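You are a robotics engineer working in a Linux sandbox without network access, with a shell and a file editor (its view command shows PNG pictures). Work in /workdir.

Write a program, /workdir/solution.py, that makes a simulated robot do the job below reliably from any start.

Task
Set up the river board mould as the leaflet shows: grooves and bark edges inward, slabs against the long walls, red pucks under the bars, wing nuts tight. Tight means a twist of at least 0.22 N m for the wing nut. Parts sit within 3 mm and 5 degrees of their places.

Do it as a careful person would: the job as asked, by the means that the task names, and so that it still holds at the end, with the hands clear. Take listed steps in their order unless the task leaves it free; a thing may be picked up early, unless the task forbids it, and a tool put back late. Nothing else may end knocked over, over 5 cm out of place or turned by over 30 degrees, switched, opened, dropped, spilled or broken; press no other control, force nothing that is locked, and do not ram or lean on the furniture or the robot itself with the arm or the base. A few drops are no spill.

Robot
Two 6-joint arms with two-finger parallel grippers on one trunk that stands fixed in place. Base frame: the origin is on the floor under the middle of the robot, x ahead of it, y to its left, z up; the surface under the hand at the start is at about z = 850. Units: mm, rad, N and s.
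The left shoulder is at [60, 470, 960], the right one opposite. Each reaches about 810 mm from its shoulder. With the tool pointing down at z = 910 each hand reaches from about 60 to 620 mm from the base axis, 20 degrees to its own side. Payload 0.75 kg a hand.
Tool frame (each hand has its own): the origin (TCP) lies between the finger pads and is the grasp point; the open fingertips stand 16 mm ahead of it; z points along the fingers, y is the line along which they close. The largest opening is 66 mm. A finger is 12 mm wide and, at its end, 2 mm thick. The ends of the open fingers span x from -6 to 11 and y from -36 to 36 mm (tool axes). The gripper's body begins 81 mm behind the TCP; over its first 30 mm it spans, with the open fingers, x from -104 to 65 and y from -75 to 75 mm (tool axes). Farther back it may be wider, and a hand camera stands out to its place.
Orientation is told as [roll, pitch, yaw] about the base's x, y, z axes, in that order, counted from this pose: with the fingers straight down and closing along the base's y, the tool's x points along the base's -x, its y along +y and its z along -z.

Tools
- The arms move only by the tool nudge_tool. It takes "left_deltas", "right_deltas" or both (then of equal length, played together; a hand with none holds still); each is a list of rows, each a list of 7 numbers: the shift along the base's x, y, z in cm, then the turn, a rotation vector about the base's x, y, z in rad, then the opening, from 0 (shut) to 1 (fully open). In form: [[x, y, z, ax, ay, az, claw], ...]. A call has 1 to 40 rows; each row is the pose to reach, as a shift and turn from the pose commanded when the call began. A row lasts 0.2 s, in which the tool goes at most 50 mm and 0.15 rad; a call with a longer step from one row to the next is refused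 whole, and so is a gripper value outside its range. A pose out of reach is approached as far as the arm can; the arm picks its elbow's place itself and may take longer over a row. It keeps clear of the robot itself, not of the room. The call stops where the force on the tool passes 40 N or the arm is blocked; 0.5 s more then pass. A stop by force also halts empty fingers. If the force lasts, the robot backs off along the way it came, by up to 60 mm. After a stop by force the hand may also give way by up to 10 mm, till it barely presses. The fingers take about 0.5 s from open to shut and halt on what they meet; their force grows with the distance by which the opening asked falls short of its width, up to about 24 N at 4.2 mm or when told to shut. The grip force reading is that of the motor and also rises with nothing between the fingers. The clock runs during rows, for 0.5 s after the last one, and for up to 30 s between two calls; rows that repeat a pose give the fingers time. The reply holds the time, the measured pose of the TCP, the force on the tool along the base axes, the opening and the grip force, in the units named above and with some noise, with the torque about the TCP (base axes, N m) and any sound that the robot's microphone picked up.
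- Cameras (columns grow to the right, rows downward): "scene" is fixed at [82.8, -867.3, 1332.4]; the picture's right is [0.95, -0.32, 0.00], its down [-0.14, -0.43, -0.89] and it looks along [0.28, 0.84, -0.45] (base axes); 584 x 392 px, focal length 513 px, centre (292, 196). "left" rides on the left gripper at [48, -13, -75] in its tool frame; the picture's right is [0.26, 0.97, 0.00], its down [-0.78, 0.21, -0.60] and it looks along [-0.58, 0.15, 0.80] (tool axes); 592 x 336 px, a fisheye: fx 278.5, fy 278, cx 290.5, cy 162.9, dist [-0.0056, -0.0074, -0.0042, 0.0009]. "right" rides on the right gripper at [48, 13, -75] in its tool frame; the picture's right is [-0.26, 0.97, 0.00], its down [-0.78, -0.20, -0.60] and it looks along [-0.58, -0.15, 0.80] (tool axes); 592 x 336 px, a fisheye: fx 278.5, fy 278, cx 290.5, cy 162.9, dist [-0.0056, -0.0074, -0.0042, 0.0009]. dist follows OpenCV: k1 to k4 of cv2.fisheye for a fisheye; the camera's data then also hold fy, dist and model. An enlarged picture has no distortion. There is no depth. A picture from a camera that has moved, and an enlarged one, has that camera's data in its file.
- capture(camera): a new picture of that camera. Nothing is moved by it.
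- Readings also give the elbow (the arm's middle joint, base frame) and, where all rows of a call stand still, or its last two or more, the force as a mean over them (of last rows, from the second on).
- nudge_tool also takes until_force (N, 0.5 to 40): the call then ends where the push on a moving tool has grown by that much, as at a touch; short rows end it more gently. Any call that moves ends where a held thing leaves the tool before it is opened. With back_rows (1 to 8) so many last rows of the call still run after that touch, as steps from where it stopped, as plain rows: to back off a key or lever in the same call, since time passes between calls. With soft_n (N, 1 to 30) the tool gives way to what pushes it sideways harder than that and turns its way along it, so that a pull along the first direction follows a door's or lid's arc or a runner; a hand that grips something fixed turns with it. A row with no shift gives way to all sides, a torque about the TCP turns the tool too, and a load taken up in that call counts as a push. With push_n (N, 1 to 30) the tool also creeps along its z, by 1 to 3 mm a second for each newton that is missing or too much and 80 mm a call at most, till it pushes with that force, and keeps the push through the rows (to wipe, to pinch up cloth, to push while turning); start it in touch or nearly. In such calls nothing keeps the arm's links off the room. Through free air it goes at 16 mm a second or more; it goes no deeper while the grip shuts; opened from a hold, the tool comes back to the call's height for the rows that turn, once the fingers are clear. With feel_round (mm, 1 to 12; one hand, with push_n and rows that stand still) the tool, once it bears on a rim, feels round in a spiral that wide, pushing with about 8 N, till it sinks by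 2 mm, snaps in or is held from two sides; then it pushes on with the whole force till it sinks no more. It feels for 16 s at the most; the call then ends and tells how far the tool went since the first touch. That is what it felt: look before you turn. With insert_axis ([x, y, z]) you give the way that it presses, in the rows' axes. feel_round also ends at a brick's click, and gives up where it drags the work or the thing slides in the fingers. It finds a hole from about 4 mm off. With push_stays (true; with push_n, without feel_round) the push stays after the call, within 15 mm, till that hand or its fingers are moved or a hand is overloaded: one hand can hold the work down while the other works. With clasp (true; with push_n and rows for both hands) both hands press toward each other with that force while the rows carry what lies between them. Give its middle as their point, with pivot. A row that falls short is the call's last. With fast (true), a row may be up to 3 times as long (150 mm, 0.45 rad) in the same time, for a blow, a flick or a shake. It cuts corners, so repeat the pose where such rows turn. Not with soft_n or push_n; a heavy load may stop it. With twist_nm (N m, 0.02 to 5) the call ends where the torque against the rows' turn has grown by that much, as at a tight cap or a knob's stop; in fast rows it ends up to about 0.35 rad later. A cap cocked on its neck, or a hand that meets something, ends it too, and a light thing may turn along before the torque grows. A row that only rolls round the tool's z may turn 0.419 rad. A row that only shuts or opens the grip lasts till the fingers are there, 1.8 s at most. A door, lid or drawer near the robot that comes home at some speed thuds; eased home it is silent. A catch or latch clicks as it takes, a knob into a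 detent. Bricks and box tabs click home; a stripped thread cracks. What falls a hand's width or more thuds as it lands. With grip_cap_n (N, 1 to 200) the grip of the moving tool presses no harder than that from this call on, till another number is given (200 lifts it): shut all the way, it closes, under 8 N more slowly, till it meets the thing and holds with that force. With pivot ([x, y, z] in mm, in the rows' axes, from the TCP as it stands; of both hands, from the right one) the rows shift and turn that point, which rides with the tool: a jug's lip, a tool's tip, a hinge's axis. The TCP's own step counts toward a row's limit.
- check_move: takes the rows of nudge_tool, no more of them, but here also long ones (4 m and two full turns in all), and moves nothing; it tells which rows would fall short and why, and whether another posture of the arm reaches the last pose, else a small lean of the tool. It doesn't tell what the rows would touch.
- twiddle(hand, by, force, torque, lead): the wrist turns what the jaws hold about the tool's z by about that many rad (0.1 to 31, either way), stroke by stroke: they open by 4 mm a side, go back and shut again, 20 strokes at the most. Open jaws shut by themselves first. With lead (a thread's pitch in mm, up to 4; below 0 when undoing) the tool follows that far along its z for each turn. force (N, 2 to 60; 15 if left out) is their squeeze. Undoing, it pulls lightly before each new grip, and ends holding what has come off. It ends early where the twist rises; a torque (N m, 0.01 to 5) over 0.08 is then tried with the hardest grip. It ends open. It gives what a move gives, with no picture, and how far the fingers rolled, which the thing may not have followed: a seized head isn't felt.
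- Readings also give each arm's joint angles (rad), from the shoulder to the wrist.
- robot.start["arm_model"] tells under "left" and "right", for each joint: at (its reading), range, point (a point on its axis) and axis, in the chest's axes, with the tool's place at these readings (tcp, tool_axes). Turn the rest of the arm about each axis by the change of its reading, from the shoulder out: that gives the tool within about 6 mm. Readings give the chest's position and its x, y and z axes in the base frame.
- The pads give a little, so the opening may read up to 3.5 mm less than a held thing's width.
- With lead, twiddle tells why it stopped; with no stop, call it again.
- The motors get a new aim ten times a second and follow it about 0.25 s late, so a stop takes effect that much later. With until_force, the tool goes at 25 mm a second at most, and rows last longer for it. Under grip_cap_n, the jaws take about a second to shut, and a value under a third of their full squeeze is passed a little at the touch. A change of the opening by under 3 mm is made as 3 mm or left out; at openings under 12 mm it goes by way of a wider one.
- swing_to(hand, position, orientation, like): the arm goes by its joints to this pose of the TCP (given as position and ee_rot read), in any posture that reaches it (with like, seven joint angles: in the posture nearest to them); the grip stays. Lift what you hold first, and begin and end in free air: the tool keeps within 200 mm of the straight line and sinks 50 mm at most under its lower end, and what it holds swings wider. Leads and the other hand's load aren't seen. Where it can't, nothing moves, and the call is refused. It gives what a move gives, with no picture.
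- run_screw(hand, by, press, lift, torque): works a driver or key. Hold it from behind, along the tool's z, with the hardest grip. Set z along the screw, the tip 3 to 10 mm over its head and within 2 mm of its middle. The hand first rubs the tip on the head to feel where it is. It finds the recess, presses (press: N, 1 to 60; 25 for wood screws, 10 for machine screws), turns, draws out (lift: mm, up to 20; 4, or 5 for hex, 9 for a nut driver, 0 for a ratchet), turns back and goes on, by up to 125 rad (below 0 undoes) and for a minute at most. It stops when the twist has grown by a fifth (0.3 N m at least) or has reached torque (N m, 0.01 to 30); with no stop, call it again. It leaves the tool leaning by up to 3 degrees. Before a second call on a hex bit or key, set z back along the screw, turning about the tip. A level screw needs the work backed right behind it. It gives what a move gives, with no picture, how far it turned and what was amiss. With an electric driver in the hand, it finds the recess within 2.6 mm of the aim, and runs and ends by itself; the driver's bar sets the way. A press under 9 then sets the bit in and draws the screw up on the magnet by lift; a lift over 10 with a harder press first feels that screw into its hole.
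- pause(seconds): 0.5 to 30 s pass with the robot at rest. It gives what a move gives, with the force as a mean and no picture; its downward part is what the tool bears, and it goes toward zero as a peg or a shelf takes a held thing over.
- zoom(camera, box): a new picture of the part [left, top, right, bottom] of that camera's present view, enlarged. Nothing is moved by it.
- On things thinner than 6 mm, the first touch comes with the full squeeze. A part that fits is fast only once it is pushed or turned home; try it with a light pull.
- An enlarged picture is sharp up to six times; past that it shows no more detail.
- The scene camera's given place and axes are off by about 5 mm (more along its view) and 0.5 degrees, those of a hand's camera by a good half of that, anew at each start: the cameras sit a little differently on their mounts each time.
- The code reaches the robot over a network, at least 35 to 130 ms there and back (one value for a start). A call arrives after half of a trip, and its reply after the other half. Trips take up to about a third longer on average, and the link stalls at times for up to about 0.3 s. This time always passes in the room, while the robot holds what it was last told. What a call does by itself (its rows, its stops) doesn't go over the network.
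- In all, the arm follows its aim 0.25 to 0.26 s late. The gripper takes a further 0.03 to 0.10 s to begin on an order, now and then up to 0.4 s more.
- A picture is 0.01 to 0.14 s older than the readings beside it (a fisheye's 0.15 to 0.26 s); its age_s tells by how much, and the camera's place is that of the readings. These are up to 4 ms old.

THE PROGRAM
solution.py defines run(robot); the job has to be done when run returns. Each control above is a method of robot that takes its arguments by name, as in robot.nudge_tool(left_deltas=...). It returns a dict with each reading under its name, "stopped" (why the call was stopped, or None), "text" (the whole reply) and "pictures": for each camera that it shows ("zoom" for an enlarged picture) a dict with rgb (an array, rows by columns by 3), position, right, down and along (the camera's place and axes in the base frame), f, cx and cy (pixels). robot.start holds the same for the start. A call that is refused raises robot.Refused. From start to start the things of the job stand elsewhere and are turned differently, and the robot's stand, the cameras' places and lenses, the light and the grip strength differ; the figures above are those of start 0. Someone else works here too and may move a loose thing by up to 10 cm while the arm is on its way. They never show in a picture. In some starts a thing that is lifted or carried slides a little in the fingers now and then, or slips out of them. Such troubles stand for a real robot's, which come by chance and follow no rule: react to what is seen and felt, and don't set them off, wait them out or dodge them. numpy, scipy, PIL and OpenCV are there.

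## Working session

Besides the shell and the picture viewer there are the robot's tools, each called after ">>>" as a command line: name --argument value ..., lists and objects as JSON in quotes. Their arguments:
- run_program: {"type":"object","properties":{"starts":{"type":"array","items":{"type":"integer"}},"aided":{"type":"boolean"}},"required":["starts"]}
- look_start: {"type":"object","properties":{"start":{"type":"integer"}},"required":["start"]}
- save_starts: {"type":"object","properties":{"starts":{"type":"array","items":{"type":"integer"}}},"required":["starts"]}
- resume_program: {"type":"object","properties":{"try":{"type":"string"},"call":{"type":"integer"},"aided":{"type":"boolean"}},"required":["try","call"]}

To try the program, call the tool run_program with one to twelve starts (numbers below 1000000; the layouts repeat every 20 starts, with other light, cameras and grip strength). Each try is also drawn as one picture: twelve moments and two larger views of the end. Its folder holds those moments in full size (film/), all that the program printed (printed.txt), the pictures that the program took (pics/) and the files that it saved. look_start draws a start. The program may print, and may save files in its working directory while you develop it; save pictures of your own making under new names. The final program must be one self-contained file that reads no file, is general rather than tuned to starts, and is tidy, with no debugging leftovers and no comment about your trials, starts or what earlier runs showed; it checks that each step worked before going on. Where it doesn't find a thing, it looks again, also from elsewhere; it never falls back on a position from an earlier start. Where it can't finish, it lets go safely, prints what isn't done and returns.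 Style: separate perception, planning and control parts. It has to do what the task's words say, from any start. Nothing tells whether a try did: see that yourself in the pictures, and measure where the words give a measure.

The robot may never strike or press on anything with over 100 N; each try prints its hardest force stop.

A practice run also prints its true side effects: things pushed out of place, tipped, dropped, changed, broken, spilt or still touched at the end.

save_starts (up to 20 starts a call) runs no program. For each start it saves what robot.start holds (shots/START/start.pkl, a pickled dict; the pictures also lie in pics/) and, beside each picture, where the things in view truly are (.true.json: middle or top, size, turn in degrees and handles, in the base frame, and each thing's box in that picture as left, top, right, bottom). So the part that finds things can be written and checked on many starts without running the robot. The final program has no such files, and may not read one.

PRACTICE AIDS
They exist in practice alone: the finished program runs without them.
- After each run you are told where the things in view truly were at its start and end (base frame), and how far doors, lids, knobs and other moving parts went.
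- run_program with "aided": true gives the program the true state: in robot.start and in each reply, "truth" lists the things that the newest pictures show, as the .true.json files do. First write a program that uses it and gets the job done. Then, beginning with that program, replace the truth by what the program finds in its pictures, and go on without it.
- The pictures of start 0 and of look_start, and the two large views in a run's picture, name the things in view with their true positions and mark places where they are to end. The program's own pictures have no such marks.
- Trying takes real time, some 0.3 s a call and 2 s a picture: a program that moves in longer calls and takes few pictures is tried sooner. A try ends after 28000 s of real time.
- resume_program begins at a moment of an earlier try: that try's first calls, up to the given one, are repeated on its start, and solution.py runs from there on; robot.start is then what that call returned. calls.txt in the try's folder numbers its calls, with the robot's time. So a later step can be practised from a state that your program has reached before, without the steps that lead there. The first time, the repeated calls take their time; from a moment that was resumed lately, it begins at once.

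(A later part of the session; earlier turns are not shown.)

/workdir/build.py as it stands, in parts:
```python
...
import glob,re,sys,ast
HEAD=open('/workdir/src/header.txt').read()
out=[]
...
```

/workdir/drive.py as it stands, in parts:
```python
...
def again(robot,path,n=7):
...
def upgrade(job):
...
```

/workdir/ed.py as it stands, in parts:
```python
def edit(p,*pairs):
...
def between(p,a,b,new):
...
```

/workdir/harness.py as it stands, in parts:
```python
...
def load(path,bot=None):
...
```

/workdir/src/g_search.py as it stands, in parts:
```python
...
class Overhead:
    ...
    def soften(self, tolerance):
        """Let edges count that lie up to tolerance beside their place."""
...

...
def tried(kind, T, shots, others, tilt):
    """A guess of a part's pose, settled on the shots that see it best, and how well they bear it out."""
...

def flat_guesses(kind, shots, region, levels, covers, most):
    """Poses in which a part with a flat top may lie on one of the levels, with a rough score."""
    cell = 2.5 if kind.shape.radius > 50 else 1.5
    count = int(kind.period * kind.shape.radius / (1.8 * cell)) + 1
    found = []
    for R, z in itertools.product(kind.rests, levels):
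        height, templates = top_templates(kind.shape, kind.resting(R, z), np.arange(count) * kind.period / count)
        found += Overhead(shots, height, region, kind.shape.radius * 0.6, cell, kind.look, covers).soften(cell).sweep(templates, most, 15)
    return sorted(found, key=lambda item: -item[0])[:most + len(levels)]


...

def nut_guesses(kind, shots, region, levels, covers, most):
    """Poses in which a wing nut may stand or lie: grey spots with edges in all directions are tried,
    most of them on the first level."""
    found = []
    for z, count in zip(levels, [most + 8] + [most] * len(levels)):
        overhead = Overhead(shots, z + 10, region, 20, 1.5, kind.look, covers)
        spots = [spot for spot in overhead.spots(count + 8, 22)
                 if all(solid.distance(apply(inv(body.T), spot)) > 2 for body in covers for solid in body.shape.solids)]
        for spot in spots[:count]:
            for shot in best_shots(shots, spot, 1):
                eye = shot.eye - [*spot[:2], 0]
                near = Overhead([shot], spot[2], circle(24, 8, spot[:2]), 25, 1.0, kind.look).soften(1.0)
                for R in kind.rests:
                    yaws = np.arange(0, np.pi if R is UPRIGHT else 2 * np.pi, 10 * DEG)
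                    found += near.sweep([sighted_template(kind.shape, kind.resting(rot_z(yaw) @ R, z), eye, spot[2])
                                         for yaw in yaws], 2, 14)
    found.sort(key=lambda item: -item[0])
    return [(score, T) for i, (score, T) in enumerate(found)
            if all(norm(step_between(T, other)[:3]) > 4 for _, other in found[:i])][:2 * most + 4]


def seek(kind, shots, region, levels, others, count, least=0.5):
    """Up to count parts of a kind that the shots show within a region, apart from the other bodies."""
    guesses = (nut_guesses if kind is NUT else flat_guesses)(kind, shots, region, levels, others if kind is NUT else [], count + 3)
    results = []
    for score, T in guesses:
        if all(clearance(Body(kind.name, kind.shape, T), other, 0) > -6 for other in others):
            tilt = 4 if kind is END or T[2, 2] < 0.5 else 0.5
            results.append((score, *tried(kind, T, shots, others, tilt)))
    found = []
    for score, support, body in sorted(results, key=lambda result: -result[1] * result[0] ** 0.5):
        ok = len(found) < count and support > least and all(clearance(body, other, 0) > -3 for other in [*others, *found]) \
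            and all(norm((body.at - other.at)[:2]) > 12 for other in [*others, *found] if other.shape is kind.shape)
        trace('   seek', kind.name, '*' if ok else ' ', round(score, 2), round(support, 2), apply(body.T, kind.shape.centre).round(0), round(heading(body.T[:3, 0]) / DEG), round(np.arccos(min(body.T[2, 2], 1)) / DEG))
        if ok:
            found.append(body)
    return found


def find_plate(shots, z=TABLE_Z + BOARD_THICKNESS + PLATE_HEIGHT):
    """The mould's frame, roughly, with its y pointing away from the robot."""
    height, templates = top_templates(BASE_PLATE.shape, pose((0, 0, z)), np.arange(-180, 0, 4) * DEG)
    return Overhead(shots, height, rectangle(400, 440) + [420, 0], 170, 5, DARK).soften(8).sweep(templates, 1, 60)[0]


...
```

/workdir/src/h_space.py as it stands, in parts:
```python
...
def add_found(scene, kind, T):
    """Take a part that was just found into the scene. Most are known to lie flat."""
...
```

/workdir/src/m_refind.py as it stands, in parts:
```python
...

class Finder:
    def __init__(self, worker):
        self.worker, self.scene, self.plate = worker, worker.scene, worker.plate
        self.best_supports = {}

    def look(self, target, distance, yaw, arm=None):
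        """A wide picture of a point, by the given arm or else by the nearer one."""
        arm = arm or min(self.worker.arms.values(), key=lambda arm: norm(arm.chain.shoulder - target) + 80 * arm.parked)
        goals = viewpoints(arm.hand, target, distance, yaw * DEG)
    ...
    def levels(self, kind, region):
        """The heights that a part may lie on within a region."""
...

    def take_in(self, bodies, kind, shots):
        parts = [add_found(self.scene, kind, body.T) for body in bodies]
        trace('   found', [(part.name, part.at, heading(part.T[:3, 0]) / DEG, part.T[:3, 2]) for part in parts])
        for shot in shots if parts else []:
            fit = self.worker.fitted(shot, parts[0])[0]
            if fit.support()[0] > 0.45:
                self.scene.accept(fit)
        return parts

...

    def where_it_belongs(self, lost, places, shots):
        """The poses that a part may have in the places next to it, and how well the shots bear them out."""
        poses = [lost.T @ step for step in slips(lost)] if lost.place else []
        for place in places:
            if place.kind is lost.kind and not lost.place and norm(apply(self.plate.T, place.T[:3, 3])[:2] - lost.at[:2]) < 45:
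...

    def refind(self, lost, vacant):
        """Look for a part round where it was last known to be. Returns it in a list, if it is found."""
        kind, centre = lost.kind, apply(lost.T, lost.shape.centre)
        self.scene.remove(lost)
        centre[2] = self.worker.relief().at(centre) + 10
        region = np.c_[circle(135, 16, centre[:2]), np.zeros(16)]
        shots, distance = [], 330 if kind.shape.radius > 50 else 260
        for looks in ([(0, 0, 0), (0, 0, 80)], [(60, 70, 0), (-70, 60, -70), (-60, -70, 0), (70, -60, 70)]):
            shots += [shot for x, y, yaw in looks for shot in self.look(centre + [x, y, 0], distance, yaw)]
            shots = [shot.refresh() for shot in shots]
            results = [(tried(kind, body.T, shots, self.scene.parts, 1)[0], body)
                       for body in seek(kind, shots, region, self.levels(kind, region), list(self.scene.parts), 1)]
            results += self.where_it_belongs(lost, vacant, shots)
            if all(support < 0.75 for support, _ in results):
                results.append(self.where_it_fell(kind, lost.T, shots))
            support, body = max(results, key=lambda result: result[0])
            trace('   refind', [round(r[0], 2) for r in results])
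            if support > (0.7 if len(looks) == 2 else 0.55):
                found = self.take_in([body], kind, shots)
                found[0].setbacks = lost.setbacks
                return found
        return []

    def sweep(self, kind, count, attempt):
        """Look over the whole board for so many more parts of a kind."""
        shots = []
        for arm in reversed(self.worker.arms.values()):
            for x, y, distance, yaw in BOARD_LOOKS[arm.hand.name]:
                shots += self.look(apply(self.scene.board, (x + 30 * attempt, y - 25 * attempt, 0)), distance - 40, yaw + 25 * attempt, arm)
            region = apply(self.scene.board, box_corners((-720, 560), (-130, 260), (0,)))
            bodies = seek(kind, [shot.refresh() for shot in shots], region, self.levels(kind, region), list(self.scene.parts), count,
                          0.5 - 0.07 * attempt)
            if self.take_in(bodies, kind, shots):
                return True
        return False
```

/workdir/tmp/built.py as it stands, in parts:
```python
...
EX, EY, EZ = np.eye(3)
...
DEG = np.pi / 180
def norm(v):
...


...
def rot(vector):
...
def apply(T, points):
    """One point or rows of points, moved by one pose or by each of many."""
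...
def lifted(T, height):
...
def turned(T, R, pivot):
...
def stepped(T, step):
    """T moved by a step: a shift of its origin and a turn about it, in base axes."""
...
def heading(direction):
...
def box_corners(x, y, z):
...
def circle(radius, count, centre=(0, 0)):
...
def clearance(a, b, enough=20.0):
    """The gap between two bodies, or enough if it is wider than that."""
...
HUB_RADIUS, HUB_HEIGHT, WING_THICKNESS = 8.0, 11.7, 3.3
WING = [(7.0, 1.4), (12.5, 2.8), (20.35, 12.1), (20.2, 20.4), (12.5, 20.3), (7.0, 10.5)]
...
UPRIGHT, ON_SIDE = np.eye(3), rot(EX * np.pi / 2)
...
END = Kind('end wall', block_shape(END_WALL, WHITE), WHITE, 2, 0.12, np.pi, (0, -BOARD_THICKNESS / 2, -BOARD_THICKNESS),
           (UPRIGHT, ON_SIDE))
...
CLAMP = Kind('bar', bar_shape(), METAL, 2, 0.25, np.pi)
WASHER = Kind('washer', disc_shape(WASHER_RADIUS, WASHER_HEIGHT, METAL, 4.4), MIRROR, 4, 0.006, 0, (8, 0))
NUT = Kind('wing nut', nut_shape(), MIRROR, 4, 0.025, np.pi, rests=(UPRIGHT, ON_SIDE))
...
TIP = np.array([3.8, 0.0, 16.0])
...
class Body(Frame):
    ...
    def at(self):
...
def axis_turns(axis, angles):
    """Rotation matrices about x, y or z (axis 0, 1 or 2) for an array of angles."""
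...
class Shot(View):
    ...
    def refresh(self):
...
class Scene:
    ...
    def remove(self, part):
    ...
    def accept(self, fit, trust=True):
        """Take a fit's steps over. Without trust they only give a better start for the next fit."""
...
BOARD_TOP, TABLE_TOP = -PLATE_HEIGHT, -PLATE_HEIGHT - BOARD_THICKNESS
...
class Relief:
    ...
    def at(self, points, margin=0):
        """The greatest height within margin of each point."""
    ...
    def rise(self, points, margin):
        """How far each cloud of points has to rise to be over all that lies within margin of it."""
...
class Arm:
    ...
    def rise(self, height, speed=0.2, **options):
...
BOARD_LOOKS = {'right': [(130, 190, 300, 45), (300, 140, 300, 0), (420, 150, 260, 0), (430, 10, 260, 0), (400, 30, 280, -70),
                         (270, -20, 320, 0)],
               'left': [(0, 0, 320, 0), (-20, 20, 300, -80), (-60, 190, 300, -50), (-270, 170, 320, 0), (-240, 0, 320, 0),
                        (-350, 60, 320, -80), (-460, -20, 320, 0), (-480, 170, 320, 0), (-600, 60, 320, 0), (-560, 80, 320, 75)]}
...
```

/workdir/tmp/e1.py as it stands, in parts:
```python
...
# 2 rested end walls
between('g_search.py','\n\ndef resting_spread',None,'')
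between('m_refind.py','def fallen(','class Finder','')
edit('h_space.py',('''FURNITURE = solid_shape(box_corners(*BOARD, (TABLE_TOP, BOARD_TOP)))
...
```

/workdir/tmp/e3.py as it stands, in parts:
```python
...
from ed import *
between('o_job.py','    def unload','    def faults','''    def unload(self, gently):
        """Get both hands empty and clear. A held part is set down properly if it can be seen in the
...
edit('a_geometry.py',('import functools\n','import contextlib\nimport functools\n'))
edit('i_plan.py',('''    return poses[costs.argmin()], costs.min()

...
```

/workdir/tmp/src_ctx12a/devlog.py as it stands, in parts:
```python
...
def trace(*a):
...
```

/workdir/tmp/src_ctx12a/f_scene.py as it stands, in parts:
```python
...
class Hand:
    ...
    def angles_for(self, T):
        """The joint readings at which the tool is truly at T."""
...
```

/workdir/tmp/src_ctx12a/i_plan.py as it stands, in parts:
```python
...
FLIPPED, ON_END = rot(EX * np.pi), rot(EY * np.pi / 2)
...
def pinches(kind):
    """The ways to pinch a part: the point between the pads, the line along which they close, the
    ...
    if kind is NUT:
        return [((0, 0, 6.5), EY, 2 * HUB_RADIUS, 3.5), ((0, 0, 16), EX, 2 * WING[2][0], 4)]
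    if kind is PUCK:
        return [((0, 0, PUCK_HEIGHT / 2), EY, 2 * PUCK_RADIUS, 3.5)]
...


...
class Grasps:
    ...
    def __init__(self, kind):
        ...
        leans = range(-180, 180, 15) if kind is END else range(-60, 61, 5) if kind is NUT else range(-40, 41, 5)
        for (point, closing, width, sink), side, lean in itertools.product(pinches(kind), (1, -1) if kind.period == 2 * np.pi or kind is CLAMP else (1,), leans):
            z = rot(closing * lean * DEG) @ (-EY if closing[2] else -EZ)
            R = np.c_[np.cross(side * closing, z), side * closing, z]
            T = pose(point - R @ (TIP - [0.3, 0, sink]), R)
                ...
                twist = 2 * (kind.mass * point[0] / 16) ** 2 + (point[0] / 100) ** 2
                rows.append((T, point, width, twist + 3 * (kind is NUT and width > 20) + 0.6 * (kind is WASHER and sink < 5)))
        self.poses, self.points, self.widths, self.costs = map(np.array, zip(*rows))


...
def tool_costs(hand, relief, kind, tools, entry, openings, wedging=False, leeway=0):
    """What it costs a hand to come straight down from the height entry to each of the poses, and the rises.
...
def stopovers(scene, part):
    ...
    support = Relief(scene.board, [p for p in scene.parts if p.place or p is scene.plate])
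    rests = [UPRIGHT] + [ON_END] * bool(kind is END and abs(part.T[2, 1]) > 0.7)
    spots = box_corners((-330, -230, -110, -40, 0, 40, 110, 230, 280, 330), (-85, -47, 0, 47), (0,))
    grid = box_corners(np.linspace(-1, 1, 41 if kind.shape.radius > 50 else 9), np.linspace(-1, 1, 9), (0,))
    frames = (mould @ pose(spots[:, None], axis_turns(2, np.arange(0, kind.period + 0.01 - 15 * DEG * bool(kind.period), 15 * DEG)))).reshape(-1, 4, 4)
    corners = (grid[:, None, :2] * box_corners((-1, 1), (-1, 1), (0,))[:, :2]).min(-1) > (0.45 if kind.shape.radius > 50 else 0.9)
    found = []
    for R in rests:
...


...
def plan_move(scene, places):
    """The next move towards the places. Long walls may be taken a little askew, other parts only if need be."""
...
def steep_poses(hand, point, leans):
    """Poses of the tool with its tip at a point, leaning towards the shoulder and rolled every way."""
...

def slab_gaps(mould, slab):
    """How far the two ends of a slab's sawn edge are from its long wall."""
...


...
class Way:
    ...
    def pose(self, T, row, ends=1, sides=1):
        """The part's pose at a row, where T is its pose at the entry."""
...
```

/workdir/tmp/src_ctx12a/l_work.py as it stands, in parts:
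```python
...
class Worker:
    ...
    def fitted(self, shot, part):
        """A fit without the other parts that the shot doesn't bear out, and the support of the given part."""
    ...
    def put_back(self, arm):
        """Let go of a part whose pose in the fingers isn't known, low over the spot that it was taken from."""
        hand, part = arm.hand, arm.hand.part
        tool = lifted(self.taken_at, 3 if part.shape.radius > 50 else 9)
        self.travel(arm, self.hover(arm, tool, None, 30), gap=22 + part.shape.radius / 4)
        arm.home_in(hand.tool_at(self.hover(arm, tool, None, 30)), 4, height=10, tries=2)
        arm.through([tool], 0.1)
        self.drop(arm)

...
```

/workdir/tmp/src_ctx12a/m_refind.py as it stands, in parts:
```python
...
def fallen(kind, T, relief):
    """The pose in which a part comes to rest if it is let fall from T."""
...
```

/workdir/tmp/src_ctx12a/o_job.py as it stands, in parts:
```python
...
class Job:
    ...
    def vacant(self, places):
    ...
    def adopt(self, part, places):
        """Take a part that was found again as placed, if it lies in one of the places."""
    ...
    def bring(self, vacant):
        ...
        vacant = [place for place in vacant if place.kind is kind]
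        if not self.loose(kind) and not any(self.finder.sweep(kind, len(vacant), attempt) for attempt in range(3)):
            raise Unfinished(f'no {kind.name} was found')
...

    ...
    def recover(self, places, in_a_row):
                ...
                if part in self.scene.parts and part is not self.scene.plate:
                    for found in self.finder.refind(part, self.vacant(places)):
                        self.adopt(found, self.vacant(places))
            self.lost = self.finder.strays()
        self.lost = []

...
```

```bash
cd /workdir; cat > tmp/e2.py <<'EOF'
import sys; sys.path.insert(0,'/workdir')
from ed import *
# 3 + 5 stopovers and the axial pinch
edit('i_plan.py',('''        return [((0, 0, 6.5), EY, 2 * HUB_RADIUS, 3.5), ((0, 0, 16), EX, 2 * WING[2][0], 4)]
''','''        return [((0, 0, 6.5), EY, 2 * HUB_RADIUS, 3.5), ((0, 0, 16), EX, 2 * WING[2][0], 4), ((0, 0, HUB_HEIGHT / 2), EZ, HUB_HEIGHT, 3.5)]
'''),('''        for (point, closing, width, sink), side, lean in itertools.product(pinches(kind), (1, -1) if kind.period == 2 * np.pi or kind is CLAMP else (1,), leans):
            z = rot(closing * lean * DEG) @ (-EY if closing[2] else -EZ)
''','''        for (point, closing, width, sink), side, lean in itertools.product(pinches(kind), (1, -1), leans):
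            axial = kind is NUT and closing[2] > 0
            if side < 0 and not (kind.period == 2 * np.pi or kind is CLAMP or axial) or axial and abs(lean) > 15:
                continue
            z = rot(closing * lean * DEG) @ (-EY if closing[2] else -EZ)
'''),('''                rows.append((T, point, width, twist + 3 * (kind is NUT and width > 20) + 0.6 * (kind is WASHER and sink < 5)))
''','''                doubt = 3 * (kind is NUT and width > 20) + 4 * axial + 0.6 * (kind is WASHER and sink < 5)
                rows.append((T, point, width, twist + doubt))
'''),('''    rests = [UPRIGHT] + [ON_END] * bool(kind is END and abs(part.T[2, 1]) > 0.7)
''','''    rests, big = [UPRIGHT], kind.shape.radius > 50
    if abs(part.T[2, 1]) > 0.7:
        rests += {END: [ON_END], NUT: [ON_SIDE, ON_SIDE.T]}.get(kind, [])
'''),('''    grid = box_corners(np.linspace(-1, 1, 41 if kind.shape.radius > 50 else 9), np.linspace(-1, 1, 9), (0,))
    frames = (mould @ pose(spots[:, None], axis_turns(2, np.arange(0, kind.period + 0.01 - 15 * DEG * bool(kind.period), 15 * DEG)))).reshape(-1, 4, 4)
    corners = (grid[:, None, :2] * box_corners((-1, 1), (-1, 1), (0,))[:, :2]).min(-1) > (0.45 if kind.shape.radius > 50 else 0.9)
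''','''    grid = box_corners(np.linspace(-1, 1, 41 if big else 9), np.linspace(-1, 1, 9), (0,))
    yaws = np.arange(0, max(kind.period - 0.01, 0.01), 15 * DEG)
    frames = (mould @ pose(spots[:, None], axis_turns(2, yaws))).reshape(-1, 4, 4)
    outward = (grid[:, None, :2] * box_corners((-1, 1), (-1, 1), (0,))[:, :2]).min(-1)
    corners = (outward > 0.45) & (np.abs(grid[:, :1]) < 0.82) if big else outward > 0.9
'''),('''def slab_gaps(''','''def plan_spill(hand, relief, board):
    """A pose of the tool low over the free board, tilted sideways so that a washer let go of falls flat."""
    spots = apply(board, box_corners((-280, 280), (0, 60), (BOARD_TOP + 17,)))
    tools = np.vstack([steep_poses(hand, spot, [30 * DEG]) for spot in spots])
    costs = tool_costs(hand, relief, WASHER, tools, 30, np.full(len(tools), 32.0))[0] - 20 * np.abs(tools[:, 2, 1])
    return tools[np.argmin(costs + 10 * (relief.at(apply(tools, TIP), 36) > relief.board_top + 1))]


def slab_gaps('''))
edit('l_work.py',('''        """Let go of a part whose pose in the fingers isn't known, low over the spot that it was taken from."""
        hand, part = arm.hand, arm.hand.part
        tool = lifted(self.taken_at, 3 if part.shape.radius > 50 else 9)
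''','''        """Let go of a part whose pose in the fingers isn't known, low over the spot that it was taken from.
        A washer's peg is no place for that."""
        hand, part = arm.hand, arm.hand.part
        tool = lifted(self.taken_at, 3 if part.shape.radius > 50 else 9)
        if part.kind is WASHER:
            tool = plan_spill(hand, self.relief(), self.scene.board)
'''))
# 7 seek
edit('g_search.py',('''def flat_guesses(kind, shots, region, levels, covers, most):
    """Poses in which a part with a flat top may lie on one of the levels, with a rough score."""''','''def flat_guesses(kind, shots, region, levels, borne, most):
    """Poses in which a part with a flat top may lie on one of the levels, with a rough score."""'''),
('''cell, kind.look, covers).soften(cell).sweep(templates, most, 15)
    return sorted(found, key=lambda item: -item[0])[:most + len(levels)]''','''cell, kind.look).soften(cell).sweep(templates, most, 15)
    return sorted([item for item in found if borne(item[1])], key=lambda item: -item[0])[:most + len(levels)]'''),
('def nut_guesses(kind, shots, region, levels, covers, most):','def nut_guesses(kind, shots, region, levels, borne, most, covers):'),
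('''    found.sort(key=lambda item: -item[0])
''','''    found = sorted([item for item in found if borne(item[1])], key=lambda item: -item[0])
'''))
between('g_search.py','def seek(','def find_plate','''def apart(body, others):
    """Whether a body is clear of the others, and isn't just one of them seen again."""
    def alike_at_sight(other):
        return other.shape is body.shape or max(body.shape.radius, other.shape.radius) < 50 and body.shape is not NUT.shape

    return not any(clearance(body, other, 0) < -3 or alike_at_sight(other) and norm((body.at - other.at)[:2]) < 12
                   for other in others)


def seek(kind, shots, region, levels, others, count, least=0.5, borne=lambda T: True):
    """Up to count parts of a kind that the shots show within a region, apart from the other bodies."""
    guess = functools.partial(nut_guesses, covers=others) if kind is NUT else flat_guesses
    results = []
    for score, T in guess(kind, shots, region, levels, borne, count + 3):
        if all(clearance(Body(kind.name, kind.shape, T), other, 0) > -6 for other in others):
            tilt = 4 if kind is END or T[2, 2] < 0.5 else 0.5
            results.append((score, *tried(kind, T, shots, others, tilt)))
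    found = []
    for score, support, body in sorted(results, key=lambda result: -result[1] * result[0] ** 0.5):
        if len(found) < count and support > least and apart(body, [*others, *found]):
            found.append(body)
        trace('   seek', kind.name, '*' if body in found else ' ', round(score, 2), round(support, 2), apply(body.T, kind.shape.centre).round(0), round(heading(body.T[:3, 0]) / DEG), round(np.arccos(min(body.T[2, 2], 1)) / DEG))
    return found


''')
# 8 candidates
between('m_refind.py','    def take_in(','    def where_it_belongs','''    def take_in(self, body, kind, shots):
        part = add_found(self.scene, kind, body.T)
        trace('   found', part.name, part.at, heading(part.T[:3, 0]) / DEG, part.T[:3, 2])
        for shot in shots:
            fit = self.worker.fitted(shot, part)[0]
            if fit.support()[0] > 0.45:
                self.scene.accept(fit)
        return part

    def where_it_fell(self, kind, T, shots):
        """The poses that a part may have come to after a fall from T, and how well the shots bear them out."""
        relief, random, results = self.worker.relief(), np.random.default_rng(0), []
        for scatter in np.linspace(0, 1, 24):
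            step = random.normal(size=6) * scatter * [10, 10, 0, 0, 0, 8 / kind.shape.radius]
            rolled = turned(T, rot(T[:3, 0] * random.choice([0, 0, 0, 1, -1]) * np.pi / 2), apply(T, kind.shape.centre))
            results.append(tried(kind, fallen(kind, stepped(rolled, step), relief), shots, self.scene.parts, 3))
        return [(support, body) for support, body in results if apart(body, self.scene.parts)]

    def where_it_shows(self, kind, region, shots):
        """The poses within a region in which the shots may show a part, and how well they bear them out."""
        relief, others = self.worker.relief(), list(self.scene.parts)
        bodies = seek(kind, shots, region, self.levels(kind, region), others, 2, 0.35,
                      lambda T: relief.rise(apply(T, kind.shape.cloud), 3) > -5)
        results = [(tried(kind, body.T, shots, others, 1)[0], body) for body in bodies]
        for body in bodies:
            if best_of(results)[0] < SURE_SUPPORT:
                results += self.where_it_fell(kind, body.T, shots)
        return results

''')
between('m_refind.py','    def refind(',None,'''    def refind(self, lost, vacant):
        """Look for a part round where it was last known to be. Returns it, if it is found."""
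        kind, centre = lost.kind, apply(lost.T, lost.shape.centre)
        self.scene.remove(lost)
        centre[2] = self.worker.relief().at(centre) + 10
        region = np.c_[circle(135, 16, centre[:2]), np.zeros(16)]
        shots, distance = [], 330 if kind.shape.radius > 50 else 260
        for looks, least in (([(0, 0, 0), (0, 0, 80)], 0.7), ([(60, 70, 0), (-70, 60, -70), (-60, -70, 0), (70, -60, 70)], 0.55)):
            shots += [shot for x, y, yaw in looks for shot in self.look(centre + [x, y, 0], distance, yaw)]
            shots = [shot.refresh() for shot in shots]
            results = self.where_it_belongs(lost, vacant, shots) + self.where_it_shows(kind, region, shots)
            if best_of(results)[0] < SURE_SUPPORT:
                results += self.where_it_fell(kind, lost.T, shots)
            support, body = best_of(results)
            trace('   refind', sorted(round(r[0], 2) for r in results)[-6:])
            if support > least:
                found = self.take_in(body, kind, shots)
                found.setbacks = lost.setbacks
                return found
        return None

    def sweep(self, kind, attempt):
        """Look over the whole board for one more part of a kind. Returns it, if it is found."""
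        shots = []
        for arm, least in zip(reversed(self.worker.arms.values()), (0.7, 0.55 - 0.08 * attempt)):
            for x, y, distance, yaw in BOARD_LOOKS[arm.hand.name]:
                target = apply(self.scene.board, (x + 30 * attempt, y - 25 * attempt, 0))
                shots += self.look(target, distance - 40, yaw + 25 * attempt, arm)
            region = apply(self.scene.board, box_corners((-720, 560), (-130, 260), (0,)))
            support, body = best_of(self.where_it_shows(kind, region, [shot.refresh() for shot in shots]))
            if support > least:
                return self.take_in(body, kind, shots)
        return None
''')
edit('m_refind.py',('''class Finder:''','''SURE_SUPPORT = 0.75


def best_of(results):
    """Of pairs of a support and a body, the one that is best borne out."""
    return max(results, key=lambda result: result[0], default=(0, None))


class Finder:'''))
edit('o_job.py',("self.finder.sweep(kind, len(vacant), attempt)","self.finder.sweep(kind, attempt)"),
('''                    for found in self.finder.refind(part, self.vacant(places)):
                        self.adopt(found, self.vacant(places))
''','''                    found = self.finder.refind(part, self.vacant(places))
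                    if found:
                        self.adopt(found, self.vacant(places))
'''))
EOF
python3 tmp/e2.py; sed -n 1,16p src/m_refind.py; python3 build.py tmp/built.py; python3 lint.py tmp/built.py | tail -20
```

```text
from l_work import *
# ======================================================================================
# Control 4: looking for parts that have gone astray
# ======================================================================================


SURE_SUPPORT = 0.75


def best_of(results):
    """Of pairs of a support and a body, the one that is best borne out."""
    return max(results, key=lambda result: result[0], default=(0, None))


class Finder:
    def __init__(self, worker):
2992 lines
unused local along in search
unused local lines in search
unused local name in genexpr
unused local size in soften
unused local edges in sweep
unused local some in top_templates
unused local eye in nut_guesses
unused local xs in pinches
unused local relief in __init__
unused local stations in paced
unused local board in find_parts
unused local rolls in slips
unused local shifts in slips
unused local supports in strays
unused local region in relocate
unused local board in levels
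unused local heights in levels
unused local distance in refind
longest line 170 over 130: 29
```

```bash
cd /workdir; cat > tmp/t56.py <<'EOF'
import sys; sys.path.insert(0,'/workdir')
from replay import *
np.set_printoptions(precision=1,suppress=True,linewidth=170)
job,places,n=load('/workdir/runs/040_start56/c832.ck',None); upgrade(job)
sc=job.scene
for p in sc.parts:
    if p.kind is NUT: print(p.place is not None, apply(inv(sc.board),p.at), p.T[:3,2], p.T[:3,1], p.setbacks)
t=time.time(); m=plan_move(sc,job.vacant(places)); print(time.time()-t)
print(m.hand.name,m.place,m.cost,m.point,m.closing,m.width,m.opening, apply(inv(sc.board),m.part.at))
if m.stopover is not None: print(inv(sc.board)@m.stopover)
print((m.part.T@m.grasp))
for h in sc.hands:
    T=plan_spill(h,job.worker.relief(),sc.board); print(h.name, apply(inv(sc.board),apply(T,TIP)), T[:3,1], T[:3,2], h.angles_for(T))
EOF
python3 tmp/t56.py
```

```text
True [80.1 87.5 58.4] [0. 0. 1.] [ 0.4  0.9 -0. ] 0
True [ 80.2 -87.2  58.2] [ 0. -0.  1.] [-0.9  0.4  0. ] 0
True [-80.1 -87.3  57.8] [-0. -0.  1.] [ 0.7 -0.7  0. ] 0
False [425.6 145.5  -8.8] [ 1.   0.1 -0. ] [-0.  0.  1.] 1
4.272877931594849
right None 29.69240286965757 [0.  0.  5.8] [0. 0. 1.] 11.7 25.7 [425.6 145.5  -8.8]
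[[ -0.7  -0.   -0.7 337.2]
 [  0.7  -0.   -0.7 -39.8]
 [  0.   -1.    0.   -9. ]
 [  0.    0.    0.    1. ]]
[[  -0.1    1.    -0.   487.3]
 [   1.     0.1    0.2 -419.7]
 [   0.2   -0.    -1.   881.7]
 [   0.     0.     0.     1. ]]
left [-280.   60.    0.] [-0.8  0.3 -0.5] [ 0.5 -0.2 -0.9] [-0.4 -1.2  1.9 -0.   0.4 -1.6]
right [280.  60.   0.] [0.7 0.4 0.5] [ 0.4  0.3 -0.9] [ 0.5 -1.3  2.   0.1  0.4  1.5]
```

```bash
cd /workdir; cat > solution.py <<'EOF'
import sys; sys.path.insert(0,"/workdir")
from drive import *
def run(robot): again(robot,'040_start56/c832.ck',7)
EOF
ls runs | tail -15
```

```text
038_start51
038_start59
039_start60
040_start49
040_start53
040_start54
040_start55
040_start56
040_start58
040_start61
040_start62
040_start68
040_start70
040_start71
040_start79
```

>>> resume_program --try "040_start56" --call 832

```text
start 56: the program ran to its end; ended at 1979 s after 129 calls; force stops 0; side effects: none; picture: runs/041_start56/film.png
truly, at the start (base frame, mm): long mould wall middle [527.0, 10.0, 882.0], turned -96.0 degrees; end wall middle [370.0, 510.0, 882.0], turned -133.0 degrees; clamp bar middle [390.0, -199.0, 870.0], turned -96.0 degrees; long mould wall middle [586.0, 4.0, 882.0], turned 84.0 degrees; end wall middle [549.0, 539.0, 877.0], turned -49.0 degrees; clamp bar middle [384.0, -259.0, 870.0], turned -96.0 degrees; walnut slab middle [455.0, 250.0, 874.0], turned 174.0 degrees; ash slab middle [465.0, 341.0, 874.0], turned 174.0 degrees; pressure puck middle [283.0, -309.0, 869.0], turned -96.0 degrees; wide washer middle [278.0, -361.0, 871.0], turned -96.0 degrees; pressure puck middle [353.0, -316.0, 869.0], turned -96.0 degrees; wide washer middle [347.0, -368.0, 871.0], turned -96.0 degrees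; pressure puck middle [422.0, -323.0, 869.0], turned -96.0 degrees; wide washer middle [417.0, -375.0, 871.0], turned -96.0 degrees; pressure puck middle [514.0, -351.0, 869.0], turned -120.0 degrees; wide washer middle [487.0, -383.0, 871.0], turned -96.0 degrees
truly, at the end (base frame, mm): long mould wall middle [289.0, 35.0, 899.0], turned -96.0 degrees; end wall middle [393.0, 176.0, 899.0], turned -96.0 degrees; clamp bar middle [370.0, -53.0, 927.0], turned -96.0 degrees; long mould wall middle [465.0, 17.0, 899.0], turned 84.0 degrees; end wall middle [361.0, -124.0, 899.0], turned 84.0 degrees; clamp bar middle [385.0, 106.0, 927.0], turned 84.0 degrees; walnut slab middle [329.0, 32.0, 891.0], turned -96.0 degrees; ash slab middle [424.0, 20.0, 891.0], turned 84.0 degrees; pressure puck middle [316.0, -48.0, 911.0], turned -27.0 degrees; wide washer middle [457.0, -62.0, 936.0], turned 103.0 degrees; pressure puck middle [423.0, -58.0, 911.0], turned 3.0 degrees; wide washer middle [282.0, -45.0, 936.0], turned 67.0 degrees; pressure puck middle [439.0, 100.0, 911.0], turned -8.0 degrees; wide washer middle [298.0, 114.0, 936.0], turned 52.0 degrees; pressure puck middle [332.0, 111.0, 911.0], turned -53.0 degrees; wide washer middle [472.0, 96.0, 936.0], turned 7.0 degrees
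The mould is set up.
```

```bash
cd /workdir; ./lg runs/041_start56 | grep "===\|!!!\|STOP\|CRASH\|no plan\|blocked\|SOUND\|FINAL\|shut\|placed\|stroke" | cut -c1-150 | head -60
```

```text
[832 0s] === move nut right stop 29.7 [0. 0. 5.85] lean 10
[837 1692s] shut 11.8 11.7 skew 0.1
[850 1713s] placed [-0.13 -1.14 0.01 -0.01 0. 0.86]
[850 1713s] === move nut right stop 16.2 [-0. 0. 16.] lean 45
[855 1724s] shut 40.0 40.7 skew 0.2
[871 1751s] placed [-2.06 -0.13 -0.01 0. -0. 0.17]
[871 1751s] === move nut left place 0.5 [-0. -0. 6.5] lean 10
[877 1769s] shut 15.2 16.0 skew 0.1
[894 1802s] placed [0.21 0.09 -0.01 -0. 0. -0.08]
[900 1827s] stroke False False 1.75 6.72
[903 1836s] stroke False False 3.11 6.16
[906 1844s] stroke False False 3.14 5.74
[909 1852s] stroke False False 3.17 5.49
[916 1865s] stroke False False 3.19 4.95
[922 1877s] stroke False False 3.21 4.32
[926 1886s] stroke False False 3.17 3.77
[929 1894s] stroke False False 3.18 3.21
[933 1904s] stroke False False 3.16 2.7
[936 1912s] stroke False False 3.12 2.24
[939 1920s] stroke False False 3.17 1.52
[942 1931s] stroke False False 3.16 0.83
[945 1938s] STOPPED nudge_tool stopped in row 21 (left hand): the torque grew by the amount asked; the commanded pose is now the measured one
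[950 1944s] stroke True True 2.73 0.23
[961 1978s] FINAL [] 
 FINAL LW [-0.06 -0.7 -0.06 0.05 -0. -0.04] 
 FINAL LW [-0.06 0.79 0.08 -0.03 -0.01 -0.02] 
 FINAL bar [-0.38 0.54 -0. 0.01 -0. -0.1] 
 FINAL bar [-0.16 0.16 -0.13 -0. 0.01 0.03] 
 FINAL walnut [-1.42 -0.51 0.38 0.1 0.03 0.32] 
 FINAL ash [1.5 1.28 0.04 -0.03 0. 0.17] 
 FINAL puck [-0.38 -0.04 0.19 -0. 0.01 -0.] 
 FINAL puck [-0.94 0.57 0.2 -0. -0. 0.] 
 FINAL puck [-0.38 -0.47 0. 0. 0.01 0.] 
 FINAL puck [-0.07 0.04 0.07 -0. 0.01 0.] 
 FINAL EW [-0.15 -0.22 -0.01 0. -0.01 0.01] 
 FINAL washer [-0.29 0.22 0.05 0. 0. -0.] 
 FINAL washer [0. 0.03 -0. 0.01 0.01 0.] 
 FINAL washer [0.35 0.11 -0.16 -0. 0. -0.] 
 FINAL washer [0.51 0.18 -0.15 -0.01 -0.01 -0.] 
 FINAL nut [0.1 -0.03 0.56 -0.02 -0.04 0.] 
 FINAL nut [0.2 0.26 0.27 0. -0. -0.] 
 FINAL nut [-0.03 0.18 -0. 0.03 0. -0.] 
 FINAL EW [-0.22 -2.11 -0.68 -0.52 1.34 0.16] 
 FINAL nut [0.16 0.01 0.31 -0.02 -0. 0.]
```

View /workdir/runs/041_start56/film.png

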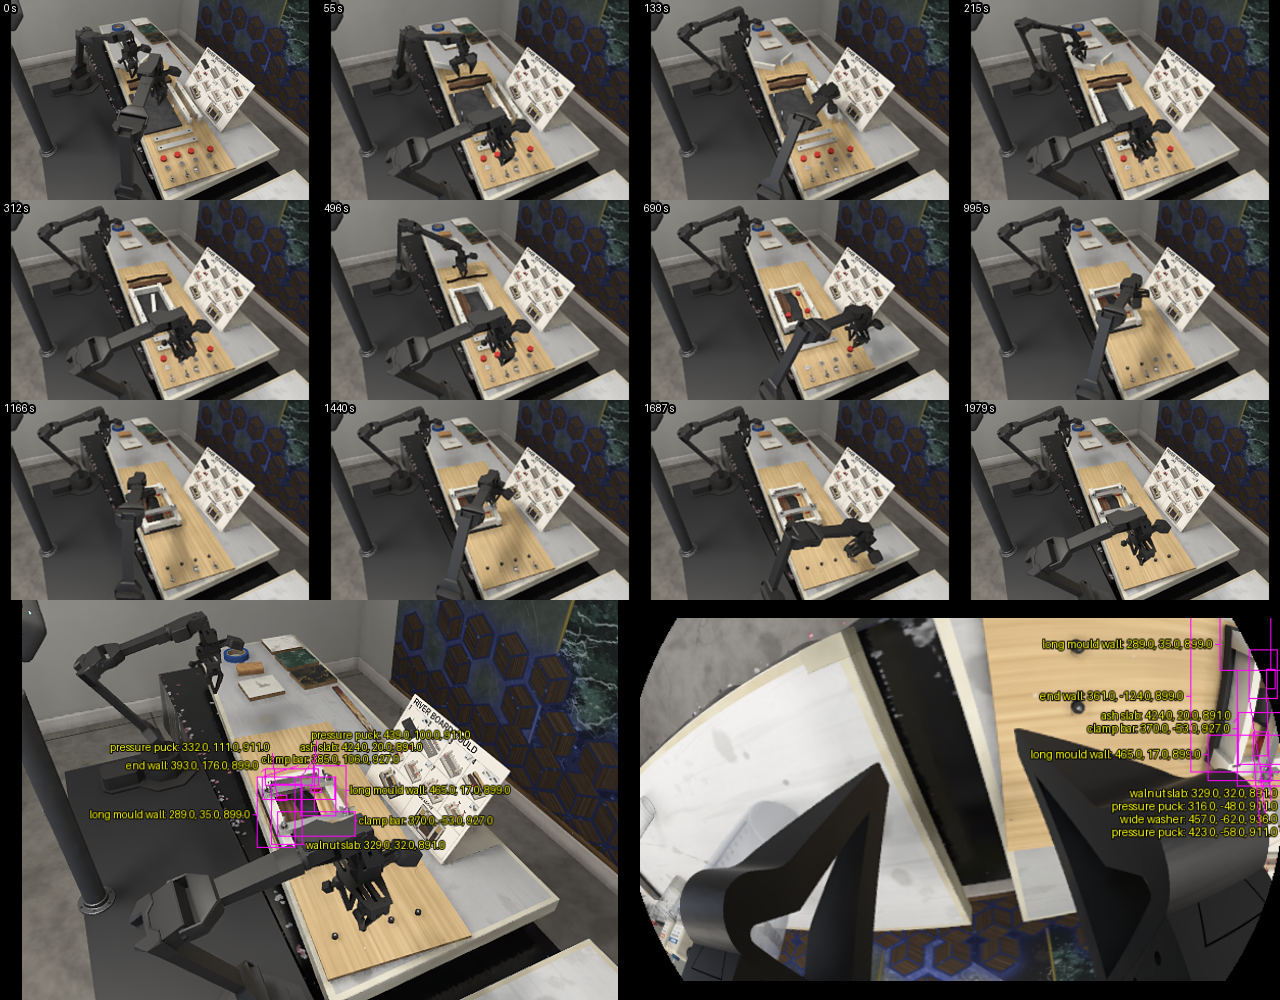

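```bash
cd /workdir; for f in src/[a-o]_*.py; do awk -v f=$f 'length>130 && !/trace\(/ {print f":"NR": "$0}' $f; done
```

```text
src/b_shapes.py:51:         return np.vstack([self.edge_points(spacing), points[(np.abs(depths.min(1)) < spacing / 2) & (self.distance(points) < 0.1)]])
src/b_shapes.py:130:         facing = (a > grazing) & ((face @ up > 0.35) | (not self.shiny)) | (b > grazing) & ((other @ up > 0.35) | (not self.shiny))
src/c_parts.py:18: ASH_WIDTHS = [55.6, 56.4, 56.5, 54.5, 50.3, 46.9, 43.9, 43.6, 44.1, 44.5, 43.8, 41.5, 39.1, 38.6, 40.3, 43.2, 46.2, 49.5, 52.3, 52.3, 50.5]
src/c_parts.py:19: WALNUT_WIDTHS = [39.8, 43.5, 46.9, 50.1, 51.9, 51.6, 50.6, 50.8, 52.0, 53.6, 54.5, 53.2, 49.7, 46.5, 43.1, 40.3, 39.6, 40.7, 41.9, 41.7, 40.5]
src/f_scene.py:39:         return self._torques(frames, 0.8, points[..., 1:3, :].mean(-2), 1) + self._torques(frames, 0.8, points[..., 2:5:2, :].mean(-2), 2) \
src/f_scene.py:253:         flaws = block_diag(spread(0.02, 0.01), *[spread(b.shape.flaw, b.shape.flaw / max(b.shape.radius, 20) / DEG) for b in twins])
src/h_space.py:10: KEEP_OUT = solid_shape(np.vstack([box_corners((-200, 300), (256, 520), (TABLE_TOP,)), box_corners((-200, 300), (405, 520), (300,))]),
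src/h_space.py:11:                        box_corners((610, 800), (-150, 400), (TABLE_TOP, 150)), box_corners((-950, -770), (-150, 400), (TABLE_TOP, 150)))
src/h_space.py:27:         return np.array([np.clip((points[..., i] - self.LOW[i]) / self.CELL + 0.5, 0, self.SIZE[i] - 1).astype(np.int32) for i in (0, 1)])
src/h_space.py:34:         inside = functools.reduce(np.logical_and, (a * xs + c < 0.3 - b * ys for a, b, c in ConvexHull(corners[:, :2]).equations.tolist()))
src/h_space.py:35:         tops = ((d - a * xs - b * ys) / c for a, b, c, d in np.c_[normals, solid.offsets + normals @ T[:3, 3]].tolist() if c > 0.2)
src/i_plan.py:66:         return [((x, 0, 20), axis, width, 4) for x in (-55, -25, 0, 25, 55) for axis, width in ((EY, END_WALL[1]), (EZ, END_WALL[2]))]
src/i_plan.py:75:         return [((0, 0, 6.5), EY, 2 * HUB_RADIUS, 3.5), ((0, 0, 16), EX, 2 * WING[2][0], 4), ((0, 0, HUB_HEIGHT / 2), EZ, HUB_HEIGHT, 3.5)]
src/i_plan.py:135:         costs[some] += np.maximum(*(strain(hand.chain, hand.angles_for(lifted(tools[some], height)), leeway) for height in (0, entry)))
src/i_plan.py:159:             more, lifts[some] = tool_costs(hand, relief, kind, tools[some], entry, openings[some], picking and kind.shape.radius > 50)
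src/i_plan.py:162:             rows.append((costs[best], lifted(tools[best], lifts[best]), openings[best], poses[best // count % len(poses)], skewed[best]))
src/j_motion.py:135:         self.follow([self.aim + np.eye(6)[1] * depth / norm((self.hand.tool[:3, 3] - self.chain.shoulder)[:2])], free=False, hold=2)
src/j_motion.py:181:         R = rot(axis * gained / (chain.lengths[5] + TIP[2]) / np.maximum((axis ** 2).sum(-1, keepdims=True), 0.3)) @ T[..., :3, :3]
src/j_motion.py:186:         return self.glide(raised_angles(self.hand, np.tile(self.hand.angles, (4, 1)), np.linspace(0, height, 5)[1:]), speed, **options)
src/k_survey.py:59:             for body in seek(kind, self.refreshed(), region, [board + h for h in kind.heights], list(self.scene.parts), kind.count, 0.42):
src/l_work.py:42:         rolls, swings, shifts = (0, 7, -7, 14, -14) if part.kind is LONG else (0,), np.array([0, 6, -6, 12, -12, 20, -20]), np.zeros((1, 3))
src/l_work.py:91:         self.supports = fit.supports if fit.support()[0] > 0.45 else {part: 0 for part in fit.supports if part.place or part is self.plate}
src/l_work.py:135:         for size, steps, enough in ((size, None, good), (2, slips(part), good), (4, None, least + 0.05), (2, slips(part, far=True), 0)):
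src/l_work.py:208:         self.scene.loosen(part, spread([1 + skew / 15, 0.4, 1 + skew / 12], [wobble + skew / 7, 1 + skew / 10, wobble + skew / 20]), TIP)
src/l_work.py:233:         T, cost = best_release(hand, self.relief(), place.poses(self.plate.T) if place else alike(part.kind, stopovers).reshape(-1, 4, 4), entry + 5)
src/l_work.py:253:             arm.home_in(lifted(self.plate.T @ local, height) @ inv(part.grip), way.tolerance if place else 2.5, apply(part.grip, way.keys), 1.7, 8)
src/l_work.py:279:         choices = sorted(itertools.product((1, -1), repeat=2), key=lambda signs: strain(hand.chain, hand.angles_for(tool(way.start, signs))))
src/l_work.py:400:         self.scene.fix(slab, self.plate, slab.place, self.plate.T @ shifted(slab.place.T, slab.place.offset / SLAB_GAP * np.clip(gap + away - 6 - pushed, 0.3, gap)), 1.5)
src/o_job.py:40:             if place.kind is part.kind and norm(step[:3]) < PLACE_SHIFT and norm(step[3:]) < (PLACE_TURN if part.shape.radius > 50 else 12 * DEG):
```

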